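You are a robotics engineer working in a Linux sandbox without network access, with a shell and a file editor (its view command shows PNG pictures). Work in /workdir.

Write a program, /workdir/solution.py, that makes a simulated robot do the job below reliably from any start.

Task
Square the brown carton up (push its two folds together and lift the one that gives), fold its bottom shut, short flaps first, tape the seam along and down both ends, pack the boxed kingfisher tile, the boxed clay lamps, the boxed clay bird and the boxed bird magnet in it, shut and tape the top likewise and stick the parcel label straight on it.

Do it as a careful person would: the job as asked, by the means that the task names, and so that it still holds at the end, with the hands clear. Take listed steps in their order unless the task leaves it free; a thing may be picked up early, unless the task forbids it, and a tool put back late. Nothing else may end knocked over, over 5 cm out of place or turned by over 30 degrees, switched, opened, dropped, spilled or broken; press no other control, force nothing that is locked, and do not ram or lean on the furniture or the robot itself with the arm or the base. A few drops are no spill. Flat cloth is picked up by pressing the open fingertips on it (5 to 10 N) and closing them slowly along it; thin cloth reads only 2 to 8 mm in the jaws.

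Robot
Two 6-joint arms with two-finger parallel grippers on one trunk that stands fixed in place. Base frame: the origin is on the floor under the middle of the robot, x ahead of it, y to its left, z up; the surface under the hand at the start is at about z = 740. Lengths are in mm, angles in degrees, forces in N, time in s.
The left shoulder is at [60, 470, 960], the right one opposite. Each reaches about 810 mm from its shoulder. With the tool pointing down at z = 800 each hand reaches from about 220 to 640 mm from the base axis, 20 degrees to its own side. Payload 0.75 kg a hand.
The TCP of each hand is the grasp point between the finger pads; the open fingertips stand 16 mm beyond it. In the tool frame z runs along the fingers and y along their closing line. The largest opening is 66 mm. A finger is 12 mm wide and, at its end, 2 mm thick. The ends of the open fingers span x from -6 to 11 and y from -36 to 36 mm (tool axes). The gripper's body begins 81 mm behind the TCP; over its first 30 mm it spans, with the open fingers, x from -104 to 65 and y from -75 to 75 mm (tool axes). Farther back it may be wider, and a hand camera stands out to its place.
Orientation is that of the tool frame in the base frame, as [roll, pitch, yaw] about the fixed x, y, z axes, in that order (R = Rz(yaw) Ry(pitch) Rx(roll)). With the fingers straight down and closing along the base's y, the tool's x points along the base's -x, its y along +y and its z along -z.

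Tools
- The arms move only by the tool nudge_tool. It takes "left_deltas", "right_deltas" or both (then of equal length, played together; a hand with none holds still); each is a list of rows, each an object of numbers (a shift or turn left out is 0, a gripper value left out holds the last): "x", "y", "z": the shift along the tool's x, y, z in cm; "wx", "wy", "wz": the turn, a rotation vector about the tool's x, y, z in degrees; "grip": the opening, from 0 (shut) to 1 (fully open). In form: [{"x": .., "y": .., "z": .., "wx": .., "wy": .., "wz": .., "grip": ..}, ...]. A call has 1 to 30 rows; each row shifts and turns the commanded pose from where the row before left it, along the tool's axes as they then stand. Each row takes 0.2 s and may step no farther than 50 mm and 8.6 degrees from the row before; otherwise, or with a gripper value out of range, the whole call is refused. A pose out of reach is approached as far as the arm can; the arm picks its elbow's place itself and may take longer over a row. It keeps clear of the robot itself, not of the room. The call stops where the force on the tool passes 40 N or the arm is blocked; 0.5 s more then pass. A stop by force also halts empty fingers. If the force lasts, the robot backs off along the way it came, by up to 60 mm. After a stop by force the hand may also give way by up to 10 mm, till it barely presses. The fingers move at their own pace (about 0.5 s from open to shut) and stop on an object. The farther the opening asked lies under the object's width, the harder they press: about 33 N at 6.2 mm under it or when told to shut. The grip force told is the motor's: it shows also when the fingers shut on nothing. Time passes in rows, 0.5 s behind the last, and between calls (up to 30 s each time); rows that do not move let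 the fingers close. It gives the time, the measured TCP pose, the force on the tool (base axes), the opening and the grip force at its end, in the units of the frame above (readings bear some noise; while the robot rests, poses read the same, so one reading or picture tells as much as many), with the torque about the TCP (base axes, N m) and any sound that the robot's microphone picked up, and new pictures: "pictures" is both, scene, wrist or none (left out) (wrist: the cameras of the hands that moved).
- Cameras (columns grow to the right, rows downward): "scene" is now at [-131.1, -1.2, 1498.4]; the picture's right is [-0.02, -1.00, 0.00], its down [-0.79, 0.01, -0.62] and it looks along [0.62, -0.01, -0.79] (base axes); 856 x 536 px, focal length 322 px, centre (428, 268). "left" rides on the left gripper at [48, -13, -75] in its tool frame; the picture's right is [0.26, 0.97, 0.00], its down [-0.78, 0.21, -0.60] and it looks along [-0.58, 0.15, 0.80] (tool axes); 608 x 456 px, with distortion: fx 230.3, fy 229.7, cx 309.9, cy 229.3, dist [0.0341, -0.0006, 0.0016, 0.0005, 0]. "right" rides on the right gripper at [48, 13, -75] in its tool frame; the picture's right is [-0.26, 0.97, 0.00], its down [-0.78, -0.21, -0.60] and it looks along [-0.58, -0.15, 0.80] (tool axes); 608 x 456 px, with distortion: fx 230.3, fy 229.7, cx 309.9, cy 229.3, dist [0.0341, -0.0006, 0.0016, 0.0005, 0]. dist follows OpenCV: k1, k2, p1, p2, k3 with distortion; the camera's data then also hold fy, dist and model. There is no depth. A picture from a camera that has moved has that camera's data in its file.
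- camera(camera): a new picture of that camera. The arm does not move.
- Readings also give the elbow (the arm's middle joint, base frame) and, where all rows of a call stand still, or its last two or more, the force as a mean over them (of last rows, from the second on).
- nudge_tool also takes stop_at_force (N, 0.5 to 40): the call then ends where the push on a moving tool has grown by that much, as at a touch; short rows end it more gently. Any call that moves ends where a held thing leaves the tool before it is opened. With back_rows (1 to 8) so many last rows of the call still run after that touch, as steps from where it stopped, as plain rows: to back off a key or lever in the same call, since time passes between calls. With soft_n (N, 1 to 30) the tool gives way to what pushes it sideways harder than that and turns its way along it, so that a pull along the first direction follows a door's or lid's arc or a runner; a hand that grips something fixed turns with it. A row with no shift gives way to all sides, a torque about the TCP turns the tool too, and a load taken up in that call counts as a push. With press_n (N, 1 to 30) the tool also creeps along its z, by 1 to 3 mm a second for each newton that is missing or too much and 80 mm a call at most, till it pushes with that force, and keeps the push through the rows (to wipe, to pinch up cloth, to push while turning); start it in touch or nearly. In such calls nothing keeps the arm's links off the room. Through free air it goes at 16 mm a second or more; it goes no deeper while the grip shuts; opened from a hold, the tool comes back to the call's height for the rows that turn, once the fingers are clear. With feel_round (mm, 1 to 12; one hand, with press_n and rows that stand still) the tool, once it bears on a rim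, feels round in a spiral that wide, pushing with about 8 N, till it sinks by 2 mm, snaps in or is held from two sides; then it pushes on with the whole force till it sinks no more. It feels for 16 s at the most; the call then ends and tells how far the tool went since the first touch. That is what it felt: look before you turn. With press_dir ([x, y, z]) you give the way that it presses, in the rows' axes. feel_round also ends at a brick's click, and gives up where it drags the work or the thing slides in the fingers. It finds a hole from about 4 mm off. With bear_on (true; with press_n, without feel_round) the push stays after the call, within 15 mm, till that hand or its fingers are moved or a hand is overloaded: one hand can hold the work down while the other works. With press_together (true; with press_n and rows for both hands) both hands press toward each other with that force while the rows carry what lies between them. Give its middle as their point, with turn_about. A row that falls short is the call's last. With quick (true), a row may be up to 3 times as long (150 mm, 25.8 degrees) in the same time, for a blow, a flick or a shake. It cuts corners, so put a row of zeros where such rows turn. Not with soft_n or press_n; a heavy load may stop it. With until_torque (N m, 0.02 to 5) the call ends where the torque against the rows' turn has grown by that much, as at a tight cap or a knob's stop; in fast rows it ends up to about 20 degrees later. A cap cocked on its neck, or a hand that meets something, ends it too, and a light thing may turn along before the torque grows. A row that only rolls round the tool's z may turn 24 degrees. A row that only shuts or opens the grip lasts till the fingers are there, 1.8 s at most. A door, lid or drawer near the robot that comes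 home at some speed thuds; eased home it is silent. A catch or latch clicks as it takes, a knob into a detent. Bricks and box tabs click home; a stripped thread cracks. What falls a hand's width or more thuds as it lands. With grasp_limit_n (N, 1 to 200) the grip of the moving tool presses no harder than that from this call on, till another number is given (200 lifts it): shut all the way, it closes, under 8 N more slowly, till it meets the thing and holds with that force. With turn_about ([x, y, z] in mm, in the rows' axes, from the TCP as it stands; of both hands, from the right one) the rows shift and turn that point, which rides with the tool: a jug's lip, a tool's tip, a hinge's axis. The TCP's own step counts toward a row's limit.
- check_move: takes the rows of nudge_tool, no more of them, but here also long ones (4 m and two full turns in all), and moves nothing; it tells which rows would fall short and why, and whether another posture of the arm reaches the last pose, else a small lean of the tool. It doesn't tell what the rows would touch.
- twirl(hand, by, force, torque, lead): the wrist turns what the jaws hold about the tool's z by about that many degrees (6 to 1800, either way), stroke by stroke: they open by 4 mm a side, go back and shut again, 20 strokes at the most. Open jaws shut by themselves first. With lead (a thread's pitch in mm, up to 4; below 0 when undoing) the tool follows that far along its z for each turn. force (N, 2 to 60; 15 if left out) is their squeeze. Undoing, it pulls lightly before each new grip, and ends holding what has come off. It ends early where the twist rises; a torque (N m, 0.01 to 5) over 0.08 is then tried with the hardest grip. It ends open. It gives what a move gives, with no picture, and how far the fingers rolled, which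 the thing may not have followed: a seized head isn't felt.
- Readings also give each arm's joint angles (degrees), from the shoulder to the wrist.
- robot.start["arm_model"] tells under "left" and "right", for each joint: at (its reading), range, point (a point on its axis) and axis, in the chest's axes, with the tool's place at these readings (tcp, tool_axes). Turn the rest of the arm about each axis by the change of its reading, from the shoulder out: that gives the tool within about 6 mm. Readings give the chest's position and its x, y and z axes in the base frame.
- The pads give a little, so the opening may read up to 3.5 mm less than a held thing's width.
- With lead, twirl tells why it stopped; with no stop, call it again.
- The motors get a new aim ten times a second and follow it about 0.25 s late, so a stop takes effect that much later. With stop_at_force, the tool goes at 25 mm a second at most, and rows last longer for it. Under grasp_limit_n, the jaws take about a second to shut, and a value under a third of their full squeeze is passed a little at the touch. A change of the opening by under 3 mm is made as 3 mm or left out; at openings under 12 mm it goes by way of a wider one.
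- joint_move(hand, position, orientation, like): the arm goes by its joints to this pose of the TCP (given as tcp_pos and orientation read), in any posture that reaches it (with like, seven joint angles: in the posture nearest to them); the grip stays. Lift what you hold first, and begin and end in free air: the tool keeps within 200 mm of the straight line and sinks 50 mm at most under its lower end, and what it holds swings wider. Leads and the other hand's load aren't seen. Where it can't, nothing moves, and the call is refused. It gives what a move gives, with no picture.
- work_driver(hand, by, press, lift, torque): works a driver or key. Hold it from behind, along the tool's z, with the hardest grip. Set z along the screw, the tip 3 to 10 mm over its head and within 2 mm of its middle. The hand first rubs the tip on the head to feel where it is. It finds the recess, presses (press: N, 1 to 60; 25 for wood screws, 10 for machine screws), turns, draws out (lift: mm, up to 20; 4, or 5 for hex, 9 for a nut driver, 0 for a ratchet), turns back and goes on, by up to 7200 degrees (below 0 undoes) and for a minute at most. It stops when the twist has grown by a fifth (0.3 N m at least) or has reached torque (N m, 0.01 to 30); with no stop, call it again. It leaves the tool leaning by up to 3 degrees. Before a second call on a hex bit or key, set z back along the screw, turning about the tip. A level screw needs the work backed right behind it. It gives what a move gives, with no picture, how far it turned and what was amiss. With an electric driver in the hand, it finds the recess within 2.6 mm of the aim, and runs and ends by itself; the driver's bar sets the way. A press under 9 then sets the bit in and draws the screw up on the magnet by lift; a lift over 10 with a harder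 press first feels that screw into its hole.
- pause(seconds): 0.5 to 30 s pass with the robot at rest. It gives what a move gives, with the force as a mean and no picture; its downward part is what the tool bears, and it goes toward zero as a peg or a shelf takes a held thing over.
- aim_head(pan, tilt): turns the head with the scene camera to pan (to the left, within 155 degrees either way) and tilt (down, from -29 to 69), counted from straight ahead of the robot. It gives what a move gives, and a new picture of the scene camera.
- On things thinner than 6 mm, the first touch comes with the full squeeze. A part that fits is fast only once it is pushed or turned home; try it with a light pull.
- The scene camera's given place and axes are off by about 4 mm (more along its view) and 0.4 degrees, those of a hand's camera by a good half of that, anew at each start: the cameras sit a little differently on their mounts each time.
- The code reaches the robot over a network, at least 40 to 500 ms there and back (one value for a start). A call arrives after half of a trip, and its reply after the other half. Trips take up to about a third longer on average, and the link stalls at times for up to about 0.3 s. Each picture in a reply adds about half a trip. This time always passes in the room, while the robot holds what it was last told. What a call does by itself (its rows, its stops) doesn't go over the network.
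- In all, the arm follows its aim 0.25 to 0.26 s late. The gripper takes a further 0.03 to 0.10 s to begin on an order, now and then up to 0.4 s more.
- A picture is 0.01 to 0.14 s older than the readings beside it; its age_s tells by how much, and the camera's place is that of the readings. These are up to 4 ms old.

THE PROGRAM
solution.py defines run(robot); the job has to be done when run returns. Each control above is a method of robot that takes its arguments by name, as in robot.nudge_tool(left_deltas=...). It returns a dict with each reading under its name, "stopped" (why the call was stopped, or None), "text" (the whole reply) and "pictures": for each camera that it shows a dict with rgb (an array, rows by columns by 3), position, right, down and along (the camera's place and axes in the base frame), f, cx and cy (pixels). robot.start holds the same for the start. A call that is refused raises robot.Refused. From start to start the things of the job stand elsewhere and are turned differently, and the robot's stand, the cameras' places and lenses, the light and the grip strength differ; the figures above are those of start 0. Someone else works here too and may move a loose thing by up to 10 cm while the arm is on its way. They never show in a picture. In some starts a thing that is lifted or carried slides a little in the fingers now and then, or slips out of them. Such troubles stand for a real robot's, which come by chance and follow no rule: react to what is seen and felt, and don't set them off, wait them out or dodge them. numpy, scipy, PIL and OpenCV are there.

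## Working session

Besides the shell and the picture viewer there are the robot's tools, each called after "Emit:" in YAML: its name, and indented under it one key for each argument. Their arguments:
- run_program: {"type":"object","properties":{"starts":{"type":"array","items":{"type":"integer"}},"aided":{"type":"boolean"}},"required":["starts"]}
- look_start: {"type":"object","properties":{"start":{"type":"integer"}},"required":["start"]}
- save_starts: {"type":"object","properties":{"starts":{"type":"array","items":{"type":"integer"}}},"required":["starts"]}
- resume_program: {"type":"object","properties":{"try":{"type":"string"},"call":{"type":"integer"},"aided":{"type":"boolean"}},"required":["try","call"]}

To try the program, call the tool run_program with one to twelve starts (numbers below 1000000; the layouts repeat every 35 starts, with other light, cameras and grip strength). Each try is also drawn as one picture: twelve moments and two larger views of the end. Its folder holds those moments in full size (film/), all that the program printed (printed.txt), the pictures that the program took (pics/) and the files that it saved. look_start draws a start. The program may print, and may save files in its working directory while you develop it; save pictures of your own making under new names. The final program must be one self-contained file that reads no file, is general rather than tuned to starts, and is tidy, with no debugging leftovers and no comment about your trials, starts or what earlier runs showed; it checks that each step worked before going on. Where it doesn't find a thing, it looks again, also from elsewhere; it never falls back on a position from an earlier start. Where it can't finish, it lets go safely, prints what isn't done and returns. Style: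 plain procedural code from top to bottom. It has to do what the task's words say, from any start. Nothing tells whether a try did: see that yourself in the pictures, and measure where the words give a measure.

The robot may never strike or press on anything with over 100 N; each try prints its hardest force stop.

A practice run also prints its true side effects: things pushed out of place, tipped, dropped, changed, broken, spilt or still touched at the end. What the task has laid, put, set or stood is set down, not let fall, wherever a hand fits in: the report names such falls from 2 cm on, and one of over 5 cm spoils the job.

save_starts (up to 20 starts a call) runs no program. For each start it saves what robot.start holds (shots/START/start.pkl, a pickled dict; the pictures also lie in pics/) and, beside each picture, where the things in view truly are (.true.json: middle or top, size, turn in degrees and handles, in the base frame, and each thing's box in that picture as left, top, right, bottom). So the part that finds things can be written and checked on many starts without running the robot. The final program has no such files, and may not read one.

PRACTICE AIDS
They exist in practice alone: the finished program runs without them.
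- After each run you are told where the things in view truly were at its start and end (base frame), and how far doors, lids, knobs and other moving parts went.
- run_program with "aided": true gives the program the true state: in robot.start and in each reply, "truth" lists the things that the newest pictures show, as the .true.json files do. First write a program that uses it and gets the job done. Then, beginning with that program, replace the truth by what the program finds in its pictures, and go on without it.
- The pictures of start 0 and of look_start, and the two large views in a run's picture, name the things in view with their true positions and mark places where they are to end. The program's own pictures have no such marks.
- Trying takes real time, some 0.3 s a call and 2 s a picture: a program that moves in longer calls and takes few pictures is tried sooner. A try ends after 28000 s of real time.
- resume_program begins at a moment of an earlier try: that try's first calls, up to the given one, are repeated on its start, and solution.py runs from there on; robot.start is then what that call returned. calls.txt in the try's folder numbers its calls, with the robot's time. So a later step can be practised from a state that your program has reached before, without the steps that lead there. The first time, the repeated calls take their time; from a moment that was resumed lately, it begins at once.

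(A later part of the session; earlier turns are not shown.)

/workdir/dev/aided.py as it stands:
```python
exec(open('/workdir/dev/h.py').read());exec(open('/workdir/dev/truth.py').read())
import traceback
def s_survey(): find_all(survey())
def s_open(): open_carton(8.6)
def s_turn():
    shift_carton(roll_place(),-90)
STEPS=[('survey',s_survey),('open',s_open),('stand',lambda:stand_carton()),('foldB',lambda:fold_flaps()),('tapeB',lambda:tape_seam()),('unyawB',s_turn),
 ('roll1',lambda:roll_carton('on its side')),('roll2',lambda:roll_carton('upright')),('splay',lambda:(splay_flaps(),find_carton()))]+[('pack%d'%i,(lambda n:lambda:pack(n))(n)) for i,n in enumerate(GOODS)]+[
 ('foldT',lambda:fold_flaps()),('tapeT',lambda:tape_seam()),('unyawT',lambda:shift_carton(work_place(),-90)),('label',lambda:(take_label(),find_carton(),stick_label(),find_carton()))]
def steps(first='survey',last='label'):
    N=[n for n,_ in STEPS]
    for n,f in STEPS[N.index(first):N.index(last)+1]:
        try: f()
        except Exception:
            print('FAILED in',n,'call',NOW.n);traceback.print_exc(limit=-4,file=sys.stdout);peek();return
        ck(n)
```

```bash
cd /workdir && cat src/c_scene.py && cat solution.py
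```

```text
# ---------------------------------------------------------------- the things

LONG, WIDE, FLAP = 106.75, 76.75, 76.0  # from the carton's middle to its walls' middle planes; a flap's length
STANCES = {"sleeve": (True, 78.5, 0), "bottom up": (False, 126.5, 0),  # lying, height of the middle, angle of the far flaps
           "on its side": (True, 78.5, 90), "upright": (False, 52.25, 90)}
GUN_GRIP, GUN_ROLLER = np.array([-38, -17, -9.0]), np.array([141.5, -50.5, 0])  # gun axes: x to its head, z up as it lies
GUN_WEIGHT, GUN_WEIGHT_AT = 3.8, np.array([15, -7, 0.0])
BOARD = TABLE + 12
GOODS = {"kingfisher tile": SimpleNamespace(size=(85, 54, 26), place=(-60, 0)),  # place: along and across the carton
         "clay lamps": SimpleNamespace(size=(96, 50, 30), place=(62, 0)),
         "clay bird": SimpleNamespace(size=(62, 42, 36), place=(0, -36)),
         "bird magnet": SimpleNamespace(size=(58, 46, 22), place=(0, 36))}


def carton_state(place, az, stance, shear=90.0):
    """The carton over a place. Its long side e heads to az; flaps: right, left, far, near, 90 when shut."""
    return SimpleNamespace(middle=np.r_[place[:2], TABLE], az=az, stance=stance, shear=shear, flaps=np.zeros(4))


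def sleeve():
    """Of the lying carton: the middle of the wall on the table, the way to its right and the way from the robot."""
    e = rot_z(NOW.box.az) @ X
    return NOW.box.middle, e, cross(Z, e)


def lid():
    """Of the standing carton: the middle of its shut top, the way along the seam and the way across."""
    middle, e, m = sleeve()
    return middle + Z * (STANCES[NOW.box.stance][1] + 52.25), e, m


def carton_faces(box):
    """The corners of the four walls, the four near flaps and the four far flaps."""
    lying, height, far = STANCES[box.stance]
    side = 2 * WIDE * np.array([cos(box.shear), sin(box.shear), 0])
    a, b = np.array([-LONG, -WIDE, 0]), np.array([LONG, -WIDE, 0])
    walls, flaps = [], [[], []]
    for k, (p, q) in enumerate(((b, b + side), (a + side, a), (b + side, a + side), (a, b))):
        along, hinge = unit(q - p), 46.5 if k < 2 else 50.5
        walls.append([p - Z * hinge, q - Z * hinge, q + Z * hinge, p + Z * hinge])
        for found, end, angle in zip(flaps, (Z, -Z), (box.flaps[k], far)):
            base, reach = [p + along * 3 + end * hinge, q - along * 3 + end * hinge], FLAP * (end * cos(angle) + cross(Z, along) * sin(angle))
            found.append(base + [base[1] + reach, base[0] + reach])
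    return np.array(walls + flaps[0] + flaps[1]) @ (rot_z(box.az) @ turn(X * 90 * lying)).T + box.middle + Z * height


def good_faces(name, good):
    """The corners of a good's top and of its four sides."""
    ring = np.array([[1, 1], [-1, 1], [-1, -1], [1, -1], [1, 1]])
    faces = [[[*p, 1] for p in ring[:4]]] + [[[*p, -1], [*q, -1], [*q, 1], [*p, 1]] for p, q in zip(ring, ring[1:])]
    return np.array(faces) * np.array(GOODS[name].size) / 2 @ rot_z(good.az).T + good.middle


def dotted(faces, step=7):
    """Points all over four-cornered faces."""
    points = []
    for a, b, _, d in faces:
        u, v = [np.linspace(0, 1, 2 + int(np.linalg.norm(corner - a) / step)) for corner in (b, d)]
        points.append((a + u[:, None, None] * (b - a) + v[:, None] * (d - a)).reshape(-1, 3))
    return np.vstack(points)


def obstacles():
    """Blocks to keep clear of: the low things on the table, the leaflet behind the carton's first place, the carton."""
    axes = rot_z(NOW.box.az)
    corners = carton_faces(NOW.box).reshape(-1, 3) @ axes
    low, high = corners.min(0), corners.max(0) + Z * 30 * (NOW.carried is not None)
    return [(np.array([0, 0, TABLE]), np.eye(3), np.array([2000, 2000, 95])),
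            (np.r_[NOW.origin + [400, -75], TABLE], np.eye(3), np.array([200, 320, 270])),
            (axes @ (low + high) / 2, axes, (high - low) / 2)]


def work_place():
    """A free place between the boards, where the flat carton lay, that both hands reach well."""
    x, y = NOW.origin
    return np.array([max(x - 115, 355), np.clip(20, y - 168, y + 15)])


def roll_place():
    return np.array([max(NOW.origin[0] - 92, 360), work_place()[1]])


def tape_place():
    return np.array([385, np.clip(0, NOW.origin[1] - 151, NOW.origin[1])])
exec(open('/workdir/dev/aided.py').read())
def run(robot):
    begin(robot);s_survey();ck()
    corner, edge = np.array([6, 0, 16.0]), np.array([0, -33, 16.0])
    ARM["left"].push_at, ARM["right"].push_at = corner, edge
    def lifter(point, tilt):
        _, e, n = sleeve()
        return at(point, tool(-e * sin(tilt) - Z * cos(tilt), x=-n), edge)
    def at_folds(out, left_up, right_up):
        c, e, n = sleeve()
        return (at(c - e * (105 + out) - n * 35 + Z * left_up, tool(e * sin(20) - Z * cos(20), x=e), corner),
                lifter(c + e * (255 + out) - n * 35 + Z * right_up, 18))
    def st(look=True):
        c,e,n=sleeve();l,r=where('left',corner)-c,where('right',edge)-c;s='[%.1f/%.1f %.1f/%.1f F%.0f,%.0f %.0f,%.0f'%(l@e+105,l[2],r@e-255,r[2],force('left')@e,force('left')[2],force('right')@e,force('right')[2])
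        if look: call('camera',camera='right');s+=' W%g t%g z%g'%(tc(' left wall')['now'] if tc(' left wall')['n']==NOW.n else 180-tc(' back wall')['now'],tc()['tilt'],tc(' back wall')['centre'][2])
        return s+']'
    travel(*[room(hand, [a, b])[1] for hand, a, b in zip(HANDS, at_folds(8,150,150), at_folds(6,40,40))], grip={"left": 0, "right": 66})
    for H in (10.5,9,7.5,6,3):
      try:
        call('camera',camera='scene');t=tc();NOW.box.middle=np.r_[t['centre'][:2],TABLE];NOW.box.az=t['yaw'];c,e,n=sleeve()
        go(*at_folds(7, 20, 18),push={'left':0*Z,'right':0*Z})
        go(*at_folds(6, 4.1, .8), speed=30, push={"left": -3 * Z,'right':-3*Z},rest=3)
        z0=where('right',edge)[2]-TABLE-.8;out='H%g z0 %.1f'%(H,z0)
        go(right=at_folds(5,0,H+z0+3)[1],push={'right':0*Z},speed=30)
        for o in (3,0.5):
            go(*at_folds(o, 4.1, H+z0), speed=20)
            for k in range(3):
                dz=where('right',edge)[2]-TABLE-H-z0
                if abs(dz)<.5: break
                settle('right',own=edge,within=.1,tries=1)
        out+=st(False);P=8
        for k in range(4):
            go(aim("left"), aim("right"), push={"left": e * P - 5 * Z, "right": -e * P});F=(force('right')-force('left'))@e/2
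            if F>27: break
            P+=min(10,(30-F)*.8)
        out+=' P%.0f'%P+st()
        hinge = c + 105 * e - 35 * n + 3.5 * Z;p0=aim('right')
        for up in (8,16,24):
            go(aim('left'),(p0[0]+Z*up-e*up*up/600,p0[1]),speed=30);out+=st()
        go(aim('left'),(p0[0]+Z*6,p0[1]),speed=30,push={'left':e*8-5*Z,'right':-e*8});go(aim('left'),p0,speed=30,push={'left':0*Z,'right':0*Z})
      except Failed as x: out+=' STOP'
      print(out)
      go(shifted('left',-e*6),shifted('right',e*6),push={'left':0*Z,'right':0*Z},speed=30);go(shifted('left',Z*25),shifted('right',Z*25))
      for h in HANDS:
          if ARM[h].adrift: anchor(h,ARM[h].q)
```

```bash
cd /workdir && cat src/e_steps.py
```

```text
# ---------------------------------------------------------------- squaring up

def close_in(hover, find, within=6):
    """Hover at a thing and look again from there, till it lies where it was last seen."""
    for _ in range(4):
        hover()
        if find() < within:
            return
    raise Failed("a thing would not keep still")


def open_carton(edge_height):
    """Push the two folds together and lift the right one till the walls stand."""
    corner, edge = np.array([6, 0, 16.0]), np.array([0, -33, 16.0])
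    ARM["left"].push_at, ARM["right"].push_at = corner, edge

    def lifter(point, tilt):
        _, e, n = sleeve()
        return at(point, tool(-e * sin(tilt) - Z * cos(tilt), x=-n), edge)

    def at_folds(out, left_up, right_up):
        c, e, n = sleeve()
        return (at(c - e * (105 + out) - n * 35 + Z * left_up, tool(e * sin(20) - Z * cos(20), x=e), corner),
                lifter(c + e * (255 + out) - n * 35 + Z * right_up, 18))

    def hover():
        high, low = at_folds(8, 150, 150), at_folds(6, 40, 40)
        if where("right", edge)[2] > TABLE + 60:
            travel(*[room(hand, [a, b])[1] for hand, a, b in zip(HANDS, high, low)], grip={"left": 0, "right": 66})
        go(*low)

    close_in(hover, find_flat)
    c, e, n = sleeve()
    go(*at_folds(6, 20, 25))
    go(*at_folds(5, 4.1, edge_height), speed=30, push={"left": -3 * Z})
    settle("right", own=edge, within=0.7)
    go(*at_folds(0, 4.1, edge_height), speed=20)
    for push in (10, 22):
        go(aim("left"), aim("right"), push={"left": e * push - 5 * Z, "right": -e * push})
    hinge = c + 105 * e - 35 * n + 3.5 * Z

    def raise_wall(angle, push, stop=True):
        wall = e * cos(angle) + Z * sin(angle)
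        go(aim("left") if stop else None, lifter(hinge + 150 * wall + e * 4 * (angle > 70), 18 + 0.3 * angle),
           speed=50, push={"left": e * push - 5 * Z, "right": -wall * push})

    for angle, push in ((4, 24), (7, 24), (11, 20), (16, 12), (25, 6), (45, 4), (68, 3)):
        raise_wall(angle, push)
    raise_wall(73, 8, stop=False)
    go(left=shifted("left", -e * 5), push={"left": 0 * Z}, speed=60)
    go(left=shifted("left", Z * 25 - e * 12), speed=60)
    go(left=shifted("left", Z * 130 - e * 40))
    for angle in (80, 90):
        raise_wall(angle, 8, stop=False)
    NOW.box.shear = 86


def flap_grip():
    """Where the left bottom flap of the lying carton is pinched."""
    c, e, n = sleeve()
    return c - e * 105 + 75 * (e * cos(NOW.box.shear) + Z * sin(NOW.box.shear)) - n * 100.5 + Z * 3.5


def stand_carton():
    """Pinch the left bottom flap, overbend the creases, and stand the carton bottom up with both hands."""
    ARM["left"].push_at = np.zeros(3)
    goal = np.r_[work_place(), 963.5]

    def pinching(e, pitch):
        n = cross(Z, e)
        return tool(n * cos(pitch) - Z * sin(pitch), x=-Z * cos(pitch) - n * sin(pitch))

    def flip(hand, pitch, point):
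        """From the pinch up and round to the work place; the right jaws let their flap turn."""
        e, middle, poses = sleeve()[1], point + sleeve()[1] * LONG, []
        for share in np.linspace(0, 1, 10):
            side = rot_z(wrap(-90 - NOW.box.az) * share) @ e
            place = middle + (goal - middle) * share + Z * (40 - 25 * share + 45 * sin(180 * share))
            poses.append((place + side * LONG * MIRROR[hand], pinching(side, pitch + share * (min(90, 127 - pitch) if hand == "left" else 35))))
        return poses

    def route(hand, pitch, point):
        e = sleeve()[1]
        place, rotation = point + e * LONG * (1 + MIRROR[hand]), pinching(e, pitch)
        back = place - sleeve()[2] * 50
        return [(back + e * 30 * MIRROR[hand] + Z * 90, rotation), (back + Z * 55, rotation), (place, rotation)] + flip(hand, pitch, point)

    left, first, pitch = roomiest("left", (35, 40, 45, 30), lambda pitch: route("left", pitch, flap_grip()), 12)
    travel(left=first, grip={"left": 66})
    close_in(lambda: go(left=route("left", pitch, flap_grip())[1]), find_sleeve, 12)
    point, (_, e, n) = flap_grip(), sleeve()
    go(left=route("left", pitch, point)[2], speed=60)
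    settle("left", own=np.zeros(3), within=2)
    jaws(20, left=0)
    if not 1.2 < opening("left") < 8:
        raise Failed("the left hand missed the flap")
    notch = np.r_[(point + e * 211 + n * 66.5)[:2], 893]
    go(right=at(notch, tool(-e - Z, x=-n), ARM["right"].push_at), speed=50, push={"right": 0 * Z})
    for angles in ((7, 14, 21, 28, 35, 43), (35, 28, 21, 14, 7, 1)):
        go(left=[(point + 210 * (Z * sin(a) + e * (1 - cos(a))), pinching(e, pitch)) for a in angles], speed=100, rest=4)
    go(right=shifted("right", Z * 30 + e * 25), speed=60)
    point = point + e * max(8, (point + e * 2 * LONG)[1] - 80)
    go(left=(point, pinching(e, pitch)), speed=60)
    NOW.box.middle, NOW.box.shear = np.r_[(point + e * 105 + n * 100.5)[:2], TABLE], 90
    ARM["right"].push_at = np.zeros(3)
    find_sleeve()
    right, first, _ = roomiest("right", (35, 42, 50, 58), lambda pitch: route("right", pitch, point), 12)
    travel(right=first)
    go(right=right[1])
    go(right=right[2], speed=60)
    jaws(5, right=0)
    go(flip("left", pitch, point), right[3:], speed=120, spin=30)
    go(*[shifted(hand, -Z * 16) for hand in HANDS], speed=40)
    jaws(left=30, right=30)
    go(*[(aim(hand)[0] + Z * 58 - X * 20, turn(-Y * 10) @ aim(hand)[1]) for hand in HANDS])
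    NOW.box = carton_state(work_place(), -90, "bottom up")


# ---------------------------------------------------------------- the flaps

def lead_in(angle):
    """Places (out, up) from a flap's hinge for a fingertip that gets under the splayed flap and raises it."""
    if angle > -8:
        return [(25, 42)]
    return [(FLAP * sin(-angle) + 22, FLAP * cos(angle) - 16)] + [(FLAP * sin(-a) + 7, FLAP * cos(a) - 16) for a in np.linspace(angle, -10, 3)]


def fold_short_flaps(farthest, seconds):
    """Fold both short flaps deep into the carton and hold them, so that they stay down."""
    top, e, m = lid()
    lead = lead_in(min(NOW.box.flaps[:2]))

    def route(hand, sway):
        out = e * MIRROR[hand]

        def pose(x, z, angle=0):
            rotation = turn(e * (sway + np.interp(angle, [90, 150], [0, 9 - sway]))) @ leaning(out, np.interp(angle, [95, 150], [25, 1]), 90 * MIRROR[hand])
            return at(top + out * (LONG + x) + Z * (z - 5.75) + m * 8, rotation)

        arc = np.r_[np.linspace(0, farthest, 11), np.linspace(farthest, 60, 6)[1:]]
        return ([pose(lead[0][0], 110)] + [pose(*place) for place in lead]
                + [pose(4 * cos(a) - 42 * sin(a), 42 * cos(a) + 2 * sin(a), a) for a in arc] + [pose(-10, 110)])

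    for hand in HANDS:
        ARM[hand].push_at = TIP
    routes = begin_both((0, 8, -8), route, 10, grip={"left": 0, "right": 0})
    both(routes, 1, speed=120)
    both(routes, 2, -6, speed=70)
    call("pause", seconds=seconds)
    both(routes, -6, 99, speed=90)
    NOW.box.flaps[:2] = 86


def fold_long_flaps(seconds):
    """Fold both long flaps over the short ones and hold them; they spring back about half way."""
    top, e, m = lid()
    lead = lead_in(min(NOW.box.flaps[2:]))

    def route(hand, option):
        out, rotation = -m * MIRROR[hand], leaning(rot_z(option[0]) @ e * MIRROR[hand], option[1])
        arc = np.r_[np.linspace(0, 94, 7), 70, 50, 30]
        places = [(lead[0][0], 100)] + lead + [(5 * cos(a) - 48 * sin(a), 48 * cos(a) + 5 * sin(a)) for a in arc] + [(0, 100)]
        return [at(top + out * (WIDE + x) + Z * (z - 1.75), rotation) for x, z in places]

    routes = begin_both([(0, 43), (10, 43), (-10, 43), (0, 50), (20, 45), (-20, 45)], route, 15, grip={"left": 0, "right": 0})
    both(routes, 1, speed=120)
    both(routes, 2, -4, speed=60)
    call("pause", seconds=seconds)
    both(routes, -4, 99, speed=80)
    NOW.box.flaps[2:] = 48


def fold_flaps():
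    find_carton()
    fold_short_flaps(152, 12)
    find_carton()
    fold_long_flaps(10)
    find_carton()


def splay_flaps():
    """Bend the four top flaps outward, out of the gripper's way."""
    for short in (True, False):
        find_carton()
        top, e, m = lid()

        def route(hand, sway):
            side = e * MIRROR[hand]
            out, half, farthest = (side, LONG, 80) if short else (-m * MIRROR[hand], WIDE, 105)
            poses = []
            for a in np.r_[-18, np.linspace(0, farthest, 7)]:
                tilt = np.interp(a, [0, farthest], [5, 15] if short else [28, 15])
                rotation = leaning(rot_z(sway) @ side, tilt, 90 * MIRROR[hand] * short - sway)
                poses.append(at(top + out * (half + 55 * sin(a) - 5 * cos(a)) + Z * (55 * cos(a) + 3 * sin(a) - 1.75 - 4 * short), rotation))
            return [(poses[0][0] + Z * 55, poses[0][1])] + poses + [(poses[-1][0] + Z * 105 + side * 20, poses[-1][1])]

        for hand in HANDS:
            ARM[hand].push_at = TIP
        routes = begin_both((0, 20, -20, 40, -40), route, 10, grip={"left": 0, "right": 0})
        both(routes, 1, speed=100)
        both(routes, 2, -1, speed=70)
        call("pause", seconds=2)
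        both(routes, -1, speed=90)
        NOW.box.flaps[slice(0, 2) if short else slice(2, 4)] = -39 if short else -53


# ---------------------------------------------------------------- moving the carton

def clasping(hand, point, e, sway, tilt, out=0):
    """The pose that lays the back of the shut fingers against the end wall beside a point in the carton."""
    side = e * MIRROR[hand]
    return at(point + side * (LONG + out), turn(e * sway) @ leaning(side, tilt, 90 * MIRROR[hand]), finger_back(hand))


def finger_back(hand):
    return TIP + Y * 2 * MIRROR[hand]


def squeeze(e, newtons):
    return {hand: -e * MIRROR[hand] * newtons for hand in HANDS}


def carry_clasped(stations, options):
    """Clasp the end walls and carry the carton through stations: (point, azimuth of e, roll about e)."""
    def route(hand, option):
        def pose(station, up=0, out=0):
            return clasping(hand, station[0] + Z * up, rot_z(station[1]) @ X, option[0] + station[2], option[1], out)

        return ([pose(stations[0], 60, 45), pose(stations[0], 0, 14)] + [pose(station) for station in stations]
                + [pose(stations[-1], 0, 15), pose(stations[-1], 60, 45)])

    for hand in HANDS:
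        ARM[hand].push_at = finger_back(hand)
    routes = begin_both(options, route, 18, grip={"left": 0, "right": 0})
    both(routes, 1)
    both(routes, 2, speed=40, push=squeeze(rot_z(stations[0][1]) @ X, 9))
    both(routes, 3, -2, speed=70, spin=22, push=squeeze(rot_z(stations[-1][1]) @ X, 9), rest=3)
    both(routes, -2, speed=60, push=squeeze(X, 0))
    both(routes, -1)


def shift_carton(place, az):
    """Bring the standing carton to a place and a heading."""
    box = NOW.box
    start, goal = lid()[0] - Z * 42, np.r_[place, lid()[0][2] - 42]
    lift = 8 if box.stance == "bottom up" else 0
    stations = ([(start, box.az, 0)] + [(start + (goal - start) * s + Z * lift, box.az + (az - box.az) * s, 0) for s in np.linspace(0, 1, 5)]
                + [(goal, az, 0)])
    carry_clasped(stations, [(sway, tilt) for tilt in (27, 35) for sway in (0, 15, -15, 30, -30, 45, -45)])
    box.middle, box.az = np.r_[place, TABLE], az
    find_carton()


def roll_carton(stance):
    """Roll the carton a quarter turn away from the robot: most of it in the air, the rest over its edge."""
    box, first = NOW.box, stance == "on its side"
    before, after = (118.75, 78.5) if first else (78.5, 60.0)  # the hands' height over the table
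    start, goal = box.middle - lid()[2] * 7.75 * (not first), np.r_[roll_place() if first else work_place(), TABLE]
    stations = [(start + Z * before, box.az, 35), (start + Z * (before + 15), box.az, 35)]
    for roll, gap in ((18, 8), (35, 8), (52, 8), (70, 1), (80, 0), (90, -4)):
        share, landed = min(roll / 52, 1), max(roll, 70)
        place = start + (goal - X * (before - before * sin(landed) + after * cos(landed)) - start) * share
        stations.append((place + Z * (before * cos(roll) + after * sin(roll) + gap), box.az + (-90 - box.az) * share, 35 - min(roll, 75)))
    carry_clasped(stations, [(sway, tilt) for tilt in ((28, 35, 42) if first else (42, 48, 36, 30)) for sway in (0, -8, 8, -15, 15)])
    NOW.box = carton_state(goal[:2] + [7.75 * first, 0], -90, stance)
    find_carton()


# ---------------------------------------------------------------- the tape gun

def grip_gun(axes, middle):
    """Note how the gun lies in the right hand."""
    NOW.held = SimpleNamespace(axes=axes, middle=middle)
    ARM["right"].load_at, ARM["right"].push_at = middle + axes @ GUN_WEIGHT_AT, middle + axes @ GUN_ROLLER


def gun_pitch():
    """The angle by which the gun's head has sunk from the tool's x toward its z."""
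    return azimuth(NOW.held.axes[[0, 2], 0])


def pivot_gun_to(pitch):
    """Note that the gun has turned between the pads."""
    change = rot_y(gun_pitch() - pitch)
    grip_gun(change @ NOW.held.axes, change @ NOW.held.middle)


def gun_at(point, axes, own):
    return at(point, axes @ NOW.held.axes.T, NOW.held.middle + NOW.held.axes @ own)


def gun_over_board(up):
    return gun_at(NOW.gun.middle + Z * up - X * min(up, 50) * 0.2, rot_z(NOW.gun.az), np.zeros(3))


def gun_way_round():
    """Poses that lead the gun from over its place to where it hangs beside the carton."""
    level = rot_y(-49) @ np.diag([1, -1, -1.0])
    return [(np.array(place, float), rot_z(az) @ rot_y(dip) @ level.T)
            for place, az, dip in ((np.r_[NOW.gun.middle[:2] - [38, 17], 1000], -10, 40), ([400, -250, 1060], -80, 50), ([440, -230, 1090], -148, 75))]


def hanging(rise):
    """The right arm's joint angles with the gun hanging and the fingers rising by an angle."""
    return posture("right", (np.array([490, -220, 1110.0]), tool(rot_z(30) @ X * cos(rise) + Z * sin(rise), x=-Z)))


def take_gun():
    """Take the gun by its handle, and let it swing in a light grip till it stands square to the fingers."""
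    arm, axes = ARM["right"], rot_y(-47) @ np.diag([1, -1, -1.0])
    grip_gun(axes, -axes @ GUN_GRIP)
    arm.push_at = np.zeros(3)

    def hover():
        high = [q for q in inverse("right", gun_over_board(120)) if q[4] > 0]
        if not high:
            raise Failed("the gun is out of reach")
        if np.linalg.norm(aim("right")[0] - gun_over_board(55)[0]) > 25:
            travel(right=high[0], grip={"right": 42})
        go(right=gun_over_board(55))

    close_in(hover, find_gun)
    go(right=[gun_over_board(35), gun_over_board(0)], speed=45)
    settle("right", own=np.zeros(3), within=1.5)
    jaws(right=0)
    if not 17 < opening("right") < 28:
        raise Failed("the right hand missed the gun")
    arm.load = GUN_WEIGHT
    go(right=shifted("right", Z * 70), speed=50)
    pivot_gun_to(49)
    go(right=[shifted("right", Z * 70)] + gun_way_round())
    rise = 12
    swing(right=hanging(rise))
    for _ in range(4):
        jaws(8, right=0)
        call("pause", seconds=2)
        jaws(right=0)
        pivot_gun_to(22 - rise if rise == 12 else 3)
        find_held_gun()
        if gun_pitch() < 6:
            break
        rise = min(rise + gun_pitch() - 2, 45)
        swing(right=hanging(rise))


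def return_gun():
    """Let the gun swing back to how it was taken, and lay it where it lay."""
    swing(right=hanging(0))
    jaws(8, right=0)
    swing(right=hanging(-30))
    go(right=forward("right", hanging(-72)), spin=25)
    jaws(right=0)
    pivot_gun_to(49)
    go(right=gun_way_round()[::-1] + [gun_over_board(120)])
    find_held_gun()
    go(right=gun_over_board(25))
    ARM["right"].load = 1.5
    go(right=gun_over_board(-1), speed=40)
    jaws(right=42)
    ARM["right"].load = 0.0
    go(right=[shifted("right", Z * 50 - X * 15), shifted("right", Z * 160 - X * 30)])


def hold_flaps():
    """Press both long flaps down with the open left fingers, toward the far end of the seam."""
    top, e, _ = lid()
    ARM["left"].push_at = TIP
    route, first, _ = roomiest("left", (35, 45, 28), lambda tilt: [at(top - e * 55 + Z * up, leaning(-e, tilt)) for up in (90, 55, 25, 0)], 10)
    travel(left=first, grip={"left": 66})
    go(left=route[1])
    go(left=route[2], speed=40)
    go(left=route[3], speed=30, push={"left": -Z * 15})
    NOW.box.flaps[:] = 90


def lay_tape():
    """Roll the tape up one end, along the seam and down the other end, and cut it."""
    top, e, m = lid()
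    wall = LONG + 13.75

    def roller(along, up, lean):
        """The gun with its roller so far along the seam and over the top, its handle leaning forward."""
        return gun_at(top - e * along + Z * up, turn(m * -lean) @ np.column_stack([-Z, e, -m]), GUN_ROLLER)

    def roll(*places, push=(0, 0), **options):
        go(right=[roller(*place) for place in places], push={"right": -e * push[0] + Z * push[1]}, **options)

    roll((-wall - 50, 60, -15), (-wall - 50, 20, -15), (-wall - 12, -45, -30), speed=100)
    settle("right", own=ARM["right"].push_at)
    for push in (6, 13):
        roll((-wall, -45, -30), push=(push, 0), speed=30, rest=3)
    for up in (-24, -2):
        roll((-wall, up, -30), push=(10, 2), speed=25)
    roll((-wall - 2, 0, -30), speed=25)
    roll((-wall, 16, -30), (-100, 20, -20), speed=40)
    roll((-100, 12, -15), push=(0, -7), speed=40)
    roll((-10, 12, -15), push=(0, -7), speed=40)

    aside = leaning(rot_z(35) @ m, 40, -90)
    go(left=shifted("left", Z * 30), push={"left": 0 * Z}, speed=60)
    ARM["left"].push_at = own = finger_back("left")
    go(left=[at(top + m * 85 - e * 50 + Z * 40, aside, own), at(top + m * 55 + Z * 12, aside, own)], grip={"left": 0})
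    go(left=at(top + m * 55, aside, own), push={"left": -Z * 14}, speed=40)

    roll((103, 12, -15), push=(0, -7), speed=40)
    roll((103, 18, -15), speed=40)
    roll((wall, 16, 20), (wall + 8, -3, 55), speed=60)
    roll((wall, -3, 55), push=(-9, 0), speed=30, rest=3)
    for up in (-25, -48):
        roll((wall, up, 55), push=(-9, -2), speed=25)
    roll((wall + 1, -48, 55), speed=25)
    roll(*[(wall + 1 + max(0, 24.5 * cos(lean) - 10.5 * sin(lean) - 12), -48, lean) for lean in (45, 36, 28, 20)], speed=25, spin=20)
    roll((wall + 40, -40, 30), (wall + 50, 50, 10), (0, 70, 0), speed=90)
    go(left=shifted("left", Z * 30), push={"left": 0 * Z}, speed=60)
    go(left=shifted("left", Z * 40 + m * 50 + Y * 60))


def tape_seam():
    shift_carton(tape_place(), -33)
    hold_flaps()
    take_gun()
    find_carton()
    lay_tape()
    return_gun()
    find_carton()


# ---------------------------------------------------------------- the goods

def hand_clearance(pose, width, points):
    """How clear the left gripper stays of points."""
    local = (points - pose[0]) @ pose[1]
    parts = [([-5, 0, -95.5], [30, 75, 14.5]), ([-85, 0, -122], [25, 22, 23]), ([52, -13, -87], [13, 15, 13])]
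    for near, far in ((0, 8), (8, 18), (18, 30), (30, 44), (44, 61), (61, 97)):
        back = (near + far) / 2
        thick = min(2 + 0.38 * back, 25)
        parts += [([0, side * (width + thick) / 2, 16 - back], [min(6 + 0.29 * back, 27), thick / 2, (far - near) / 2]) for side in (-1, 1)]
    return min(outside(local, (np.array(middle), np.eye(3), np.array(half))).min() for middle, half in parts)


def plan_packing(name):
    """Poses to take a good and to set it into the carton, and the opening to take it with."""
    good, (length, width, height), (top, e, m) = NOW.goods[name], GOODS[name].size, lid()
    others = np.vstack([[0, 0, 0]] + [dotted(good_faces(n, g)) for n, g in NOW.goods.items() if n != name])
    walls = dotted(carton_faces(NOW.box))
    along, across = GOODS[name].place
    takes = []
    for flip, tilt, shift, depth, spare in itertools.product((0, 180), (0, 14, -14, 28, -28), (0, 10, -10), (min(height - 9, 20), 12), (20, 10)):
        grip = np.array([shift, 0, height / 2 - depth]), rot_z(flip) @ rot_y(tilt) @ np.diag([-1, 1, -1.0])
        pose = at(good.middle + rot_z(good.az) @ grip[0], rot_z(good.az) @ grip[1])
        if margin(posture("left", pose)) > 6:
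            wide = min(66, width + spare)
            worth = min(hand_clearance(pose, wide, others), 4) * 2 - abs(tilt) / 4 - abs(shift) / 6 + depth / 3 + (wide - width) / 3
            takes.append((worth, grip, pose, wide))
    for _, grip, pose, wide in sorted(takes, key=lambda take: -take[0]):
        take = [(pose[0] + Z * up, pose[1]) for up in (140, 50, 0)]
        spare, first = room("left", take)
        sets = []
        for flip, roll, pitch in itertools.product((90, -90), (0, 7, 13), (0, 8, -8)) if spare > 5 else ():
            axes = turn(m * -roll * np.sign(along)) @ turn(e * pitch) @ rot_z(NOW.box.az + flip)
            floor = TABLE + (7 if along else 3.5) + 2 + np.abs(axes[2]) @ [length, width, height] / 2
            rest = at(np.r_[(top + e * along + m * across)[:2], floor] + axes @ grip[0], axes @ grip[1])
            sets.append((min(hand_clearance(rest, width + 7, walls), 6) - (roll + abs(pitch)) / 8, rest, axes[:, 2]))
        for _, rest, up in sorted(sets, key=lambda item: -item[0])[:6]:
            put = [(rest[0] + up * rise, rest[1]) for rise in (175, 60, 0)]
            spare, over = room("left", put)
            if spare > 6:
                return SimpleNamespace(take=take, first=first, put=put, over=over, wide=wide)
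    raise Failed("the " + name + " is out of reach")


def pack(name):
    width = GOODS[name].size[1]
    ARM["left"].push_at = np.zeros(3)

    def hover():
        plan = plan_packing(name)
        travel(left=plan.first, grip={"left": plan.wide})
        go(left=plan.take[1])
        NOW.plan, NOW.planned_for = plan, NOW.goods[name]

    close_in(hover, lambda: find_good(name))
    plan, change = NOW.plan, rot_z(NOW.goods[name].az - NOW.planned_for.az)
    take = [(NOW.goods[name].middle + change @ (p - NOW.planned_for.middle), change @ rotation) for p, rotation in plan.take]
    go(left=take[1])
    settle("left")
    go(left=take[2], speed=60)
    settle("left")
    jaws(12, left=0)
    if abs(opening("left") - width + 1.5) > 5:
        raise Failed("the left hand missed the " + name)
    go(left=take[0], speed=110)
    NOW.carried = name
    travel(left=plan.over)
    find_held_good(name)
    go(left=plan.put[1], speed=100)
    settle("left")
    go(left=plan.put[2], speed=40)
    jaws(left=width + 7)
    NOW.carried = None
    go(left=plan.put[1::-1], speed=100)
    del NOW.goods[name]


# ---------------------------------------------------------------- the label

def take_label():
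    """Pinch the end that the feeder holds out and draw the label off."""
    ARM["right"].push_at = TIP

    def route(option):
        along = rot_z(NOW.label.az) @ X
        tip, rotation = NOW.label.middle - along * 38, tool(along * cos(option[0]) - Z * sin(option[0]), y=option[1] * Z)
        return [at(tip - along * back + Z * up, rotation) for back, up in ((50, 110), (45, 0), (0, 0), (110, 30), (110, 170))]

    def hover():
        poses, first, NOW.pinch = roomiest("right", [(pitch, side) for pitch in (30, 38, 45, 52, 60) for side in (-1, 1)], route, 14)
        if np.abs(first - ARM["right"].q).max() > 3:
            travel(right=first, grip={"right": 8 + 38 * sin(NOW.pinch[0])})
        go(right=poses[1])

    close_in(hover, find_label)
    poses = route(NOW.pinch)
    go(right=poses[1])
    settle("right")
    go(right=poses[2], speed=40)
    settle("right")
    jaws(20, right=0)
    go(right=poses[3], speed=45)
    go(right=poses[4])


def stick_label():
    """Lay the label lengthwise on the near half of the top, far end first, and press it on."""
    top, e, m = lid()
    middle, side = top - m * 32, NOW.pinch[1]

    def laying(pitch):
        rotation = tool(-e * cos(pitch) - Z * sin(pitch), y=side * Z)
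        arc = [(pitch + 12, 45)] + [(a, 0) for a in np.linspace(pitch + 12, 0, 4)]
        poses = [at(middle - e * (57 - 99 * cos(a)) + Z * (max(99 * sin(a) + 3, 3 + 14 * sin(pitch)) + up), rotation) for a, up in arc]
        return poses + [at(middle + e * back + Z * up, rotation) for back, up in ((52, 6), (85, 6), (130, 60))]

    def dab(along, up):
        return at(middle - e * along + Z * up, leaning(-e, 30))

    def press(along):
        go(left=[dab(along, 14)], push={"left": 0 * Z}, speed=80, rest=0)
        go(left=dab(along, 0), push={"left": -Z * 7}, speed=30, rest=4)

    def release():
        go(left=shifted("left", Z * 14), push={"left": 0 * Z}, speed=60, rest=0)

    ARM["left"].push_at = TIP
    poses, first, _ = roomiest("right", (30, 38, 45), laying, 10)
    travel(room("left", [dab(110, 90), dab(43, 0)])[1], first, grip={"left": 46})
    settle("right")
    find_held_label()
    go(right=poses[1:5], speed=45)
    press(43)
    release()
    press(12)
    jaws(right=8)
    go(right=poses[5:7], speed=30)
    go(right=poses[7])
    for along in (-16, -44):
        release()
        press(along)
    release()
    go(left=dab(110, 90))
```

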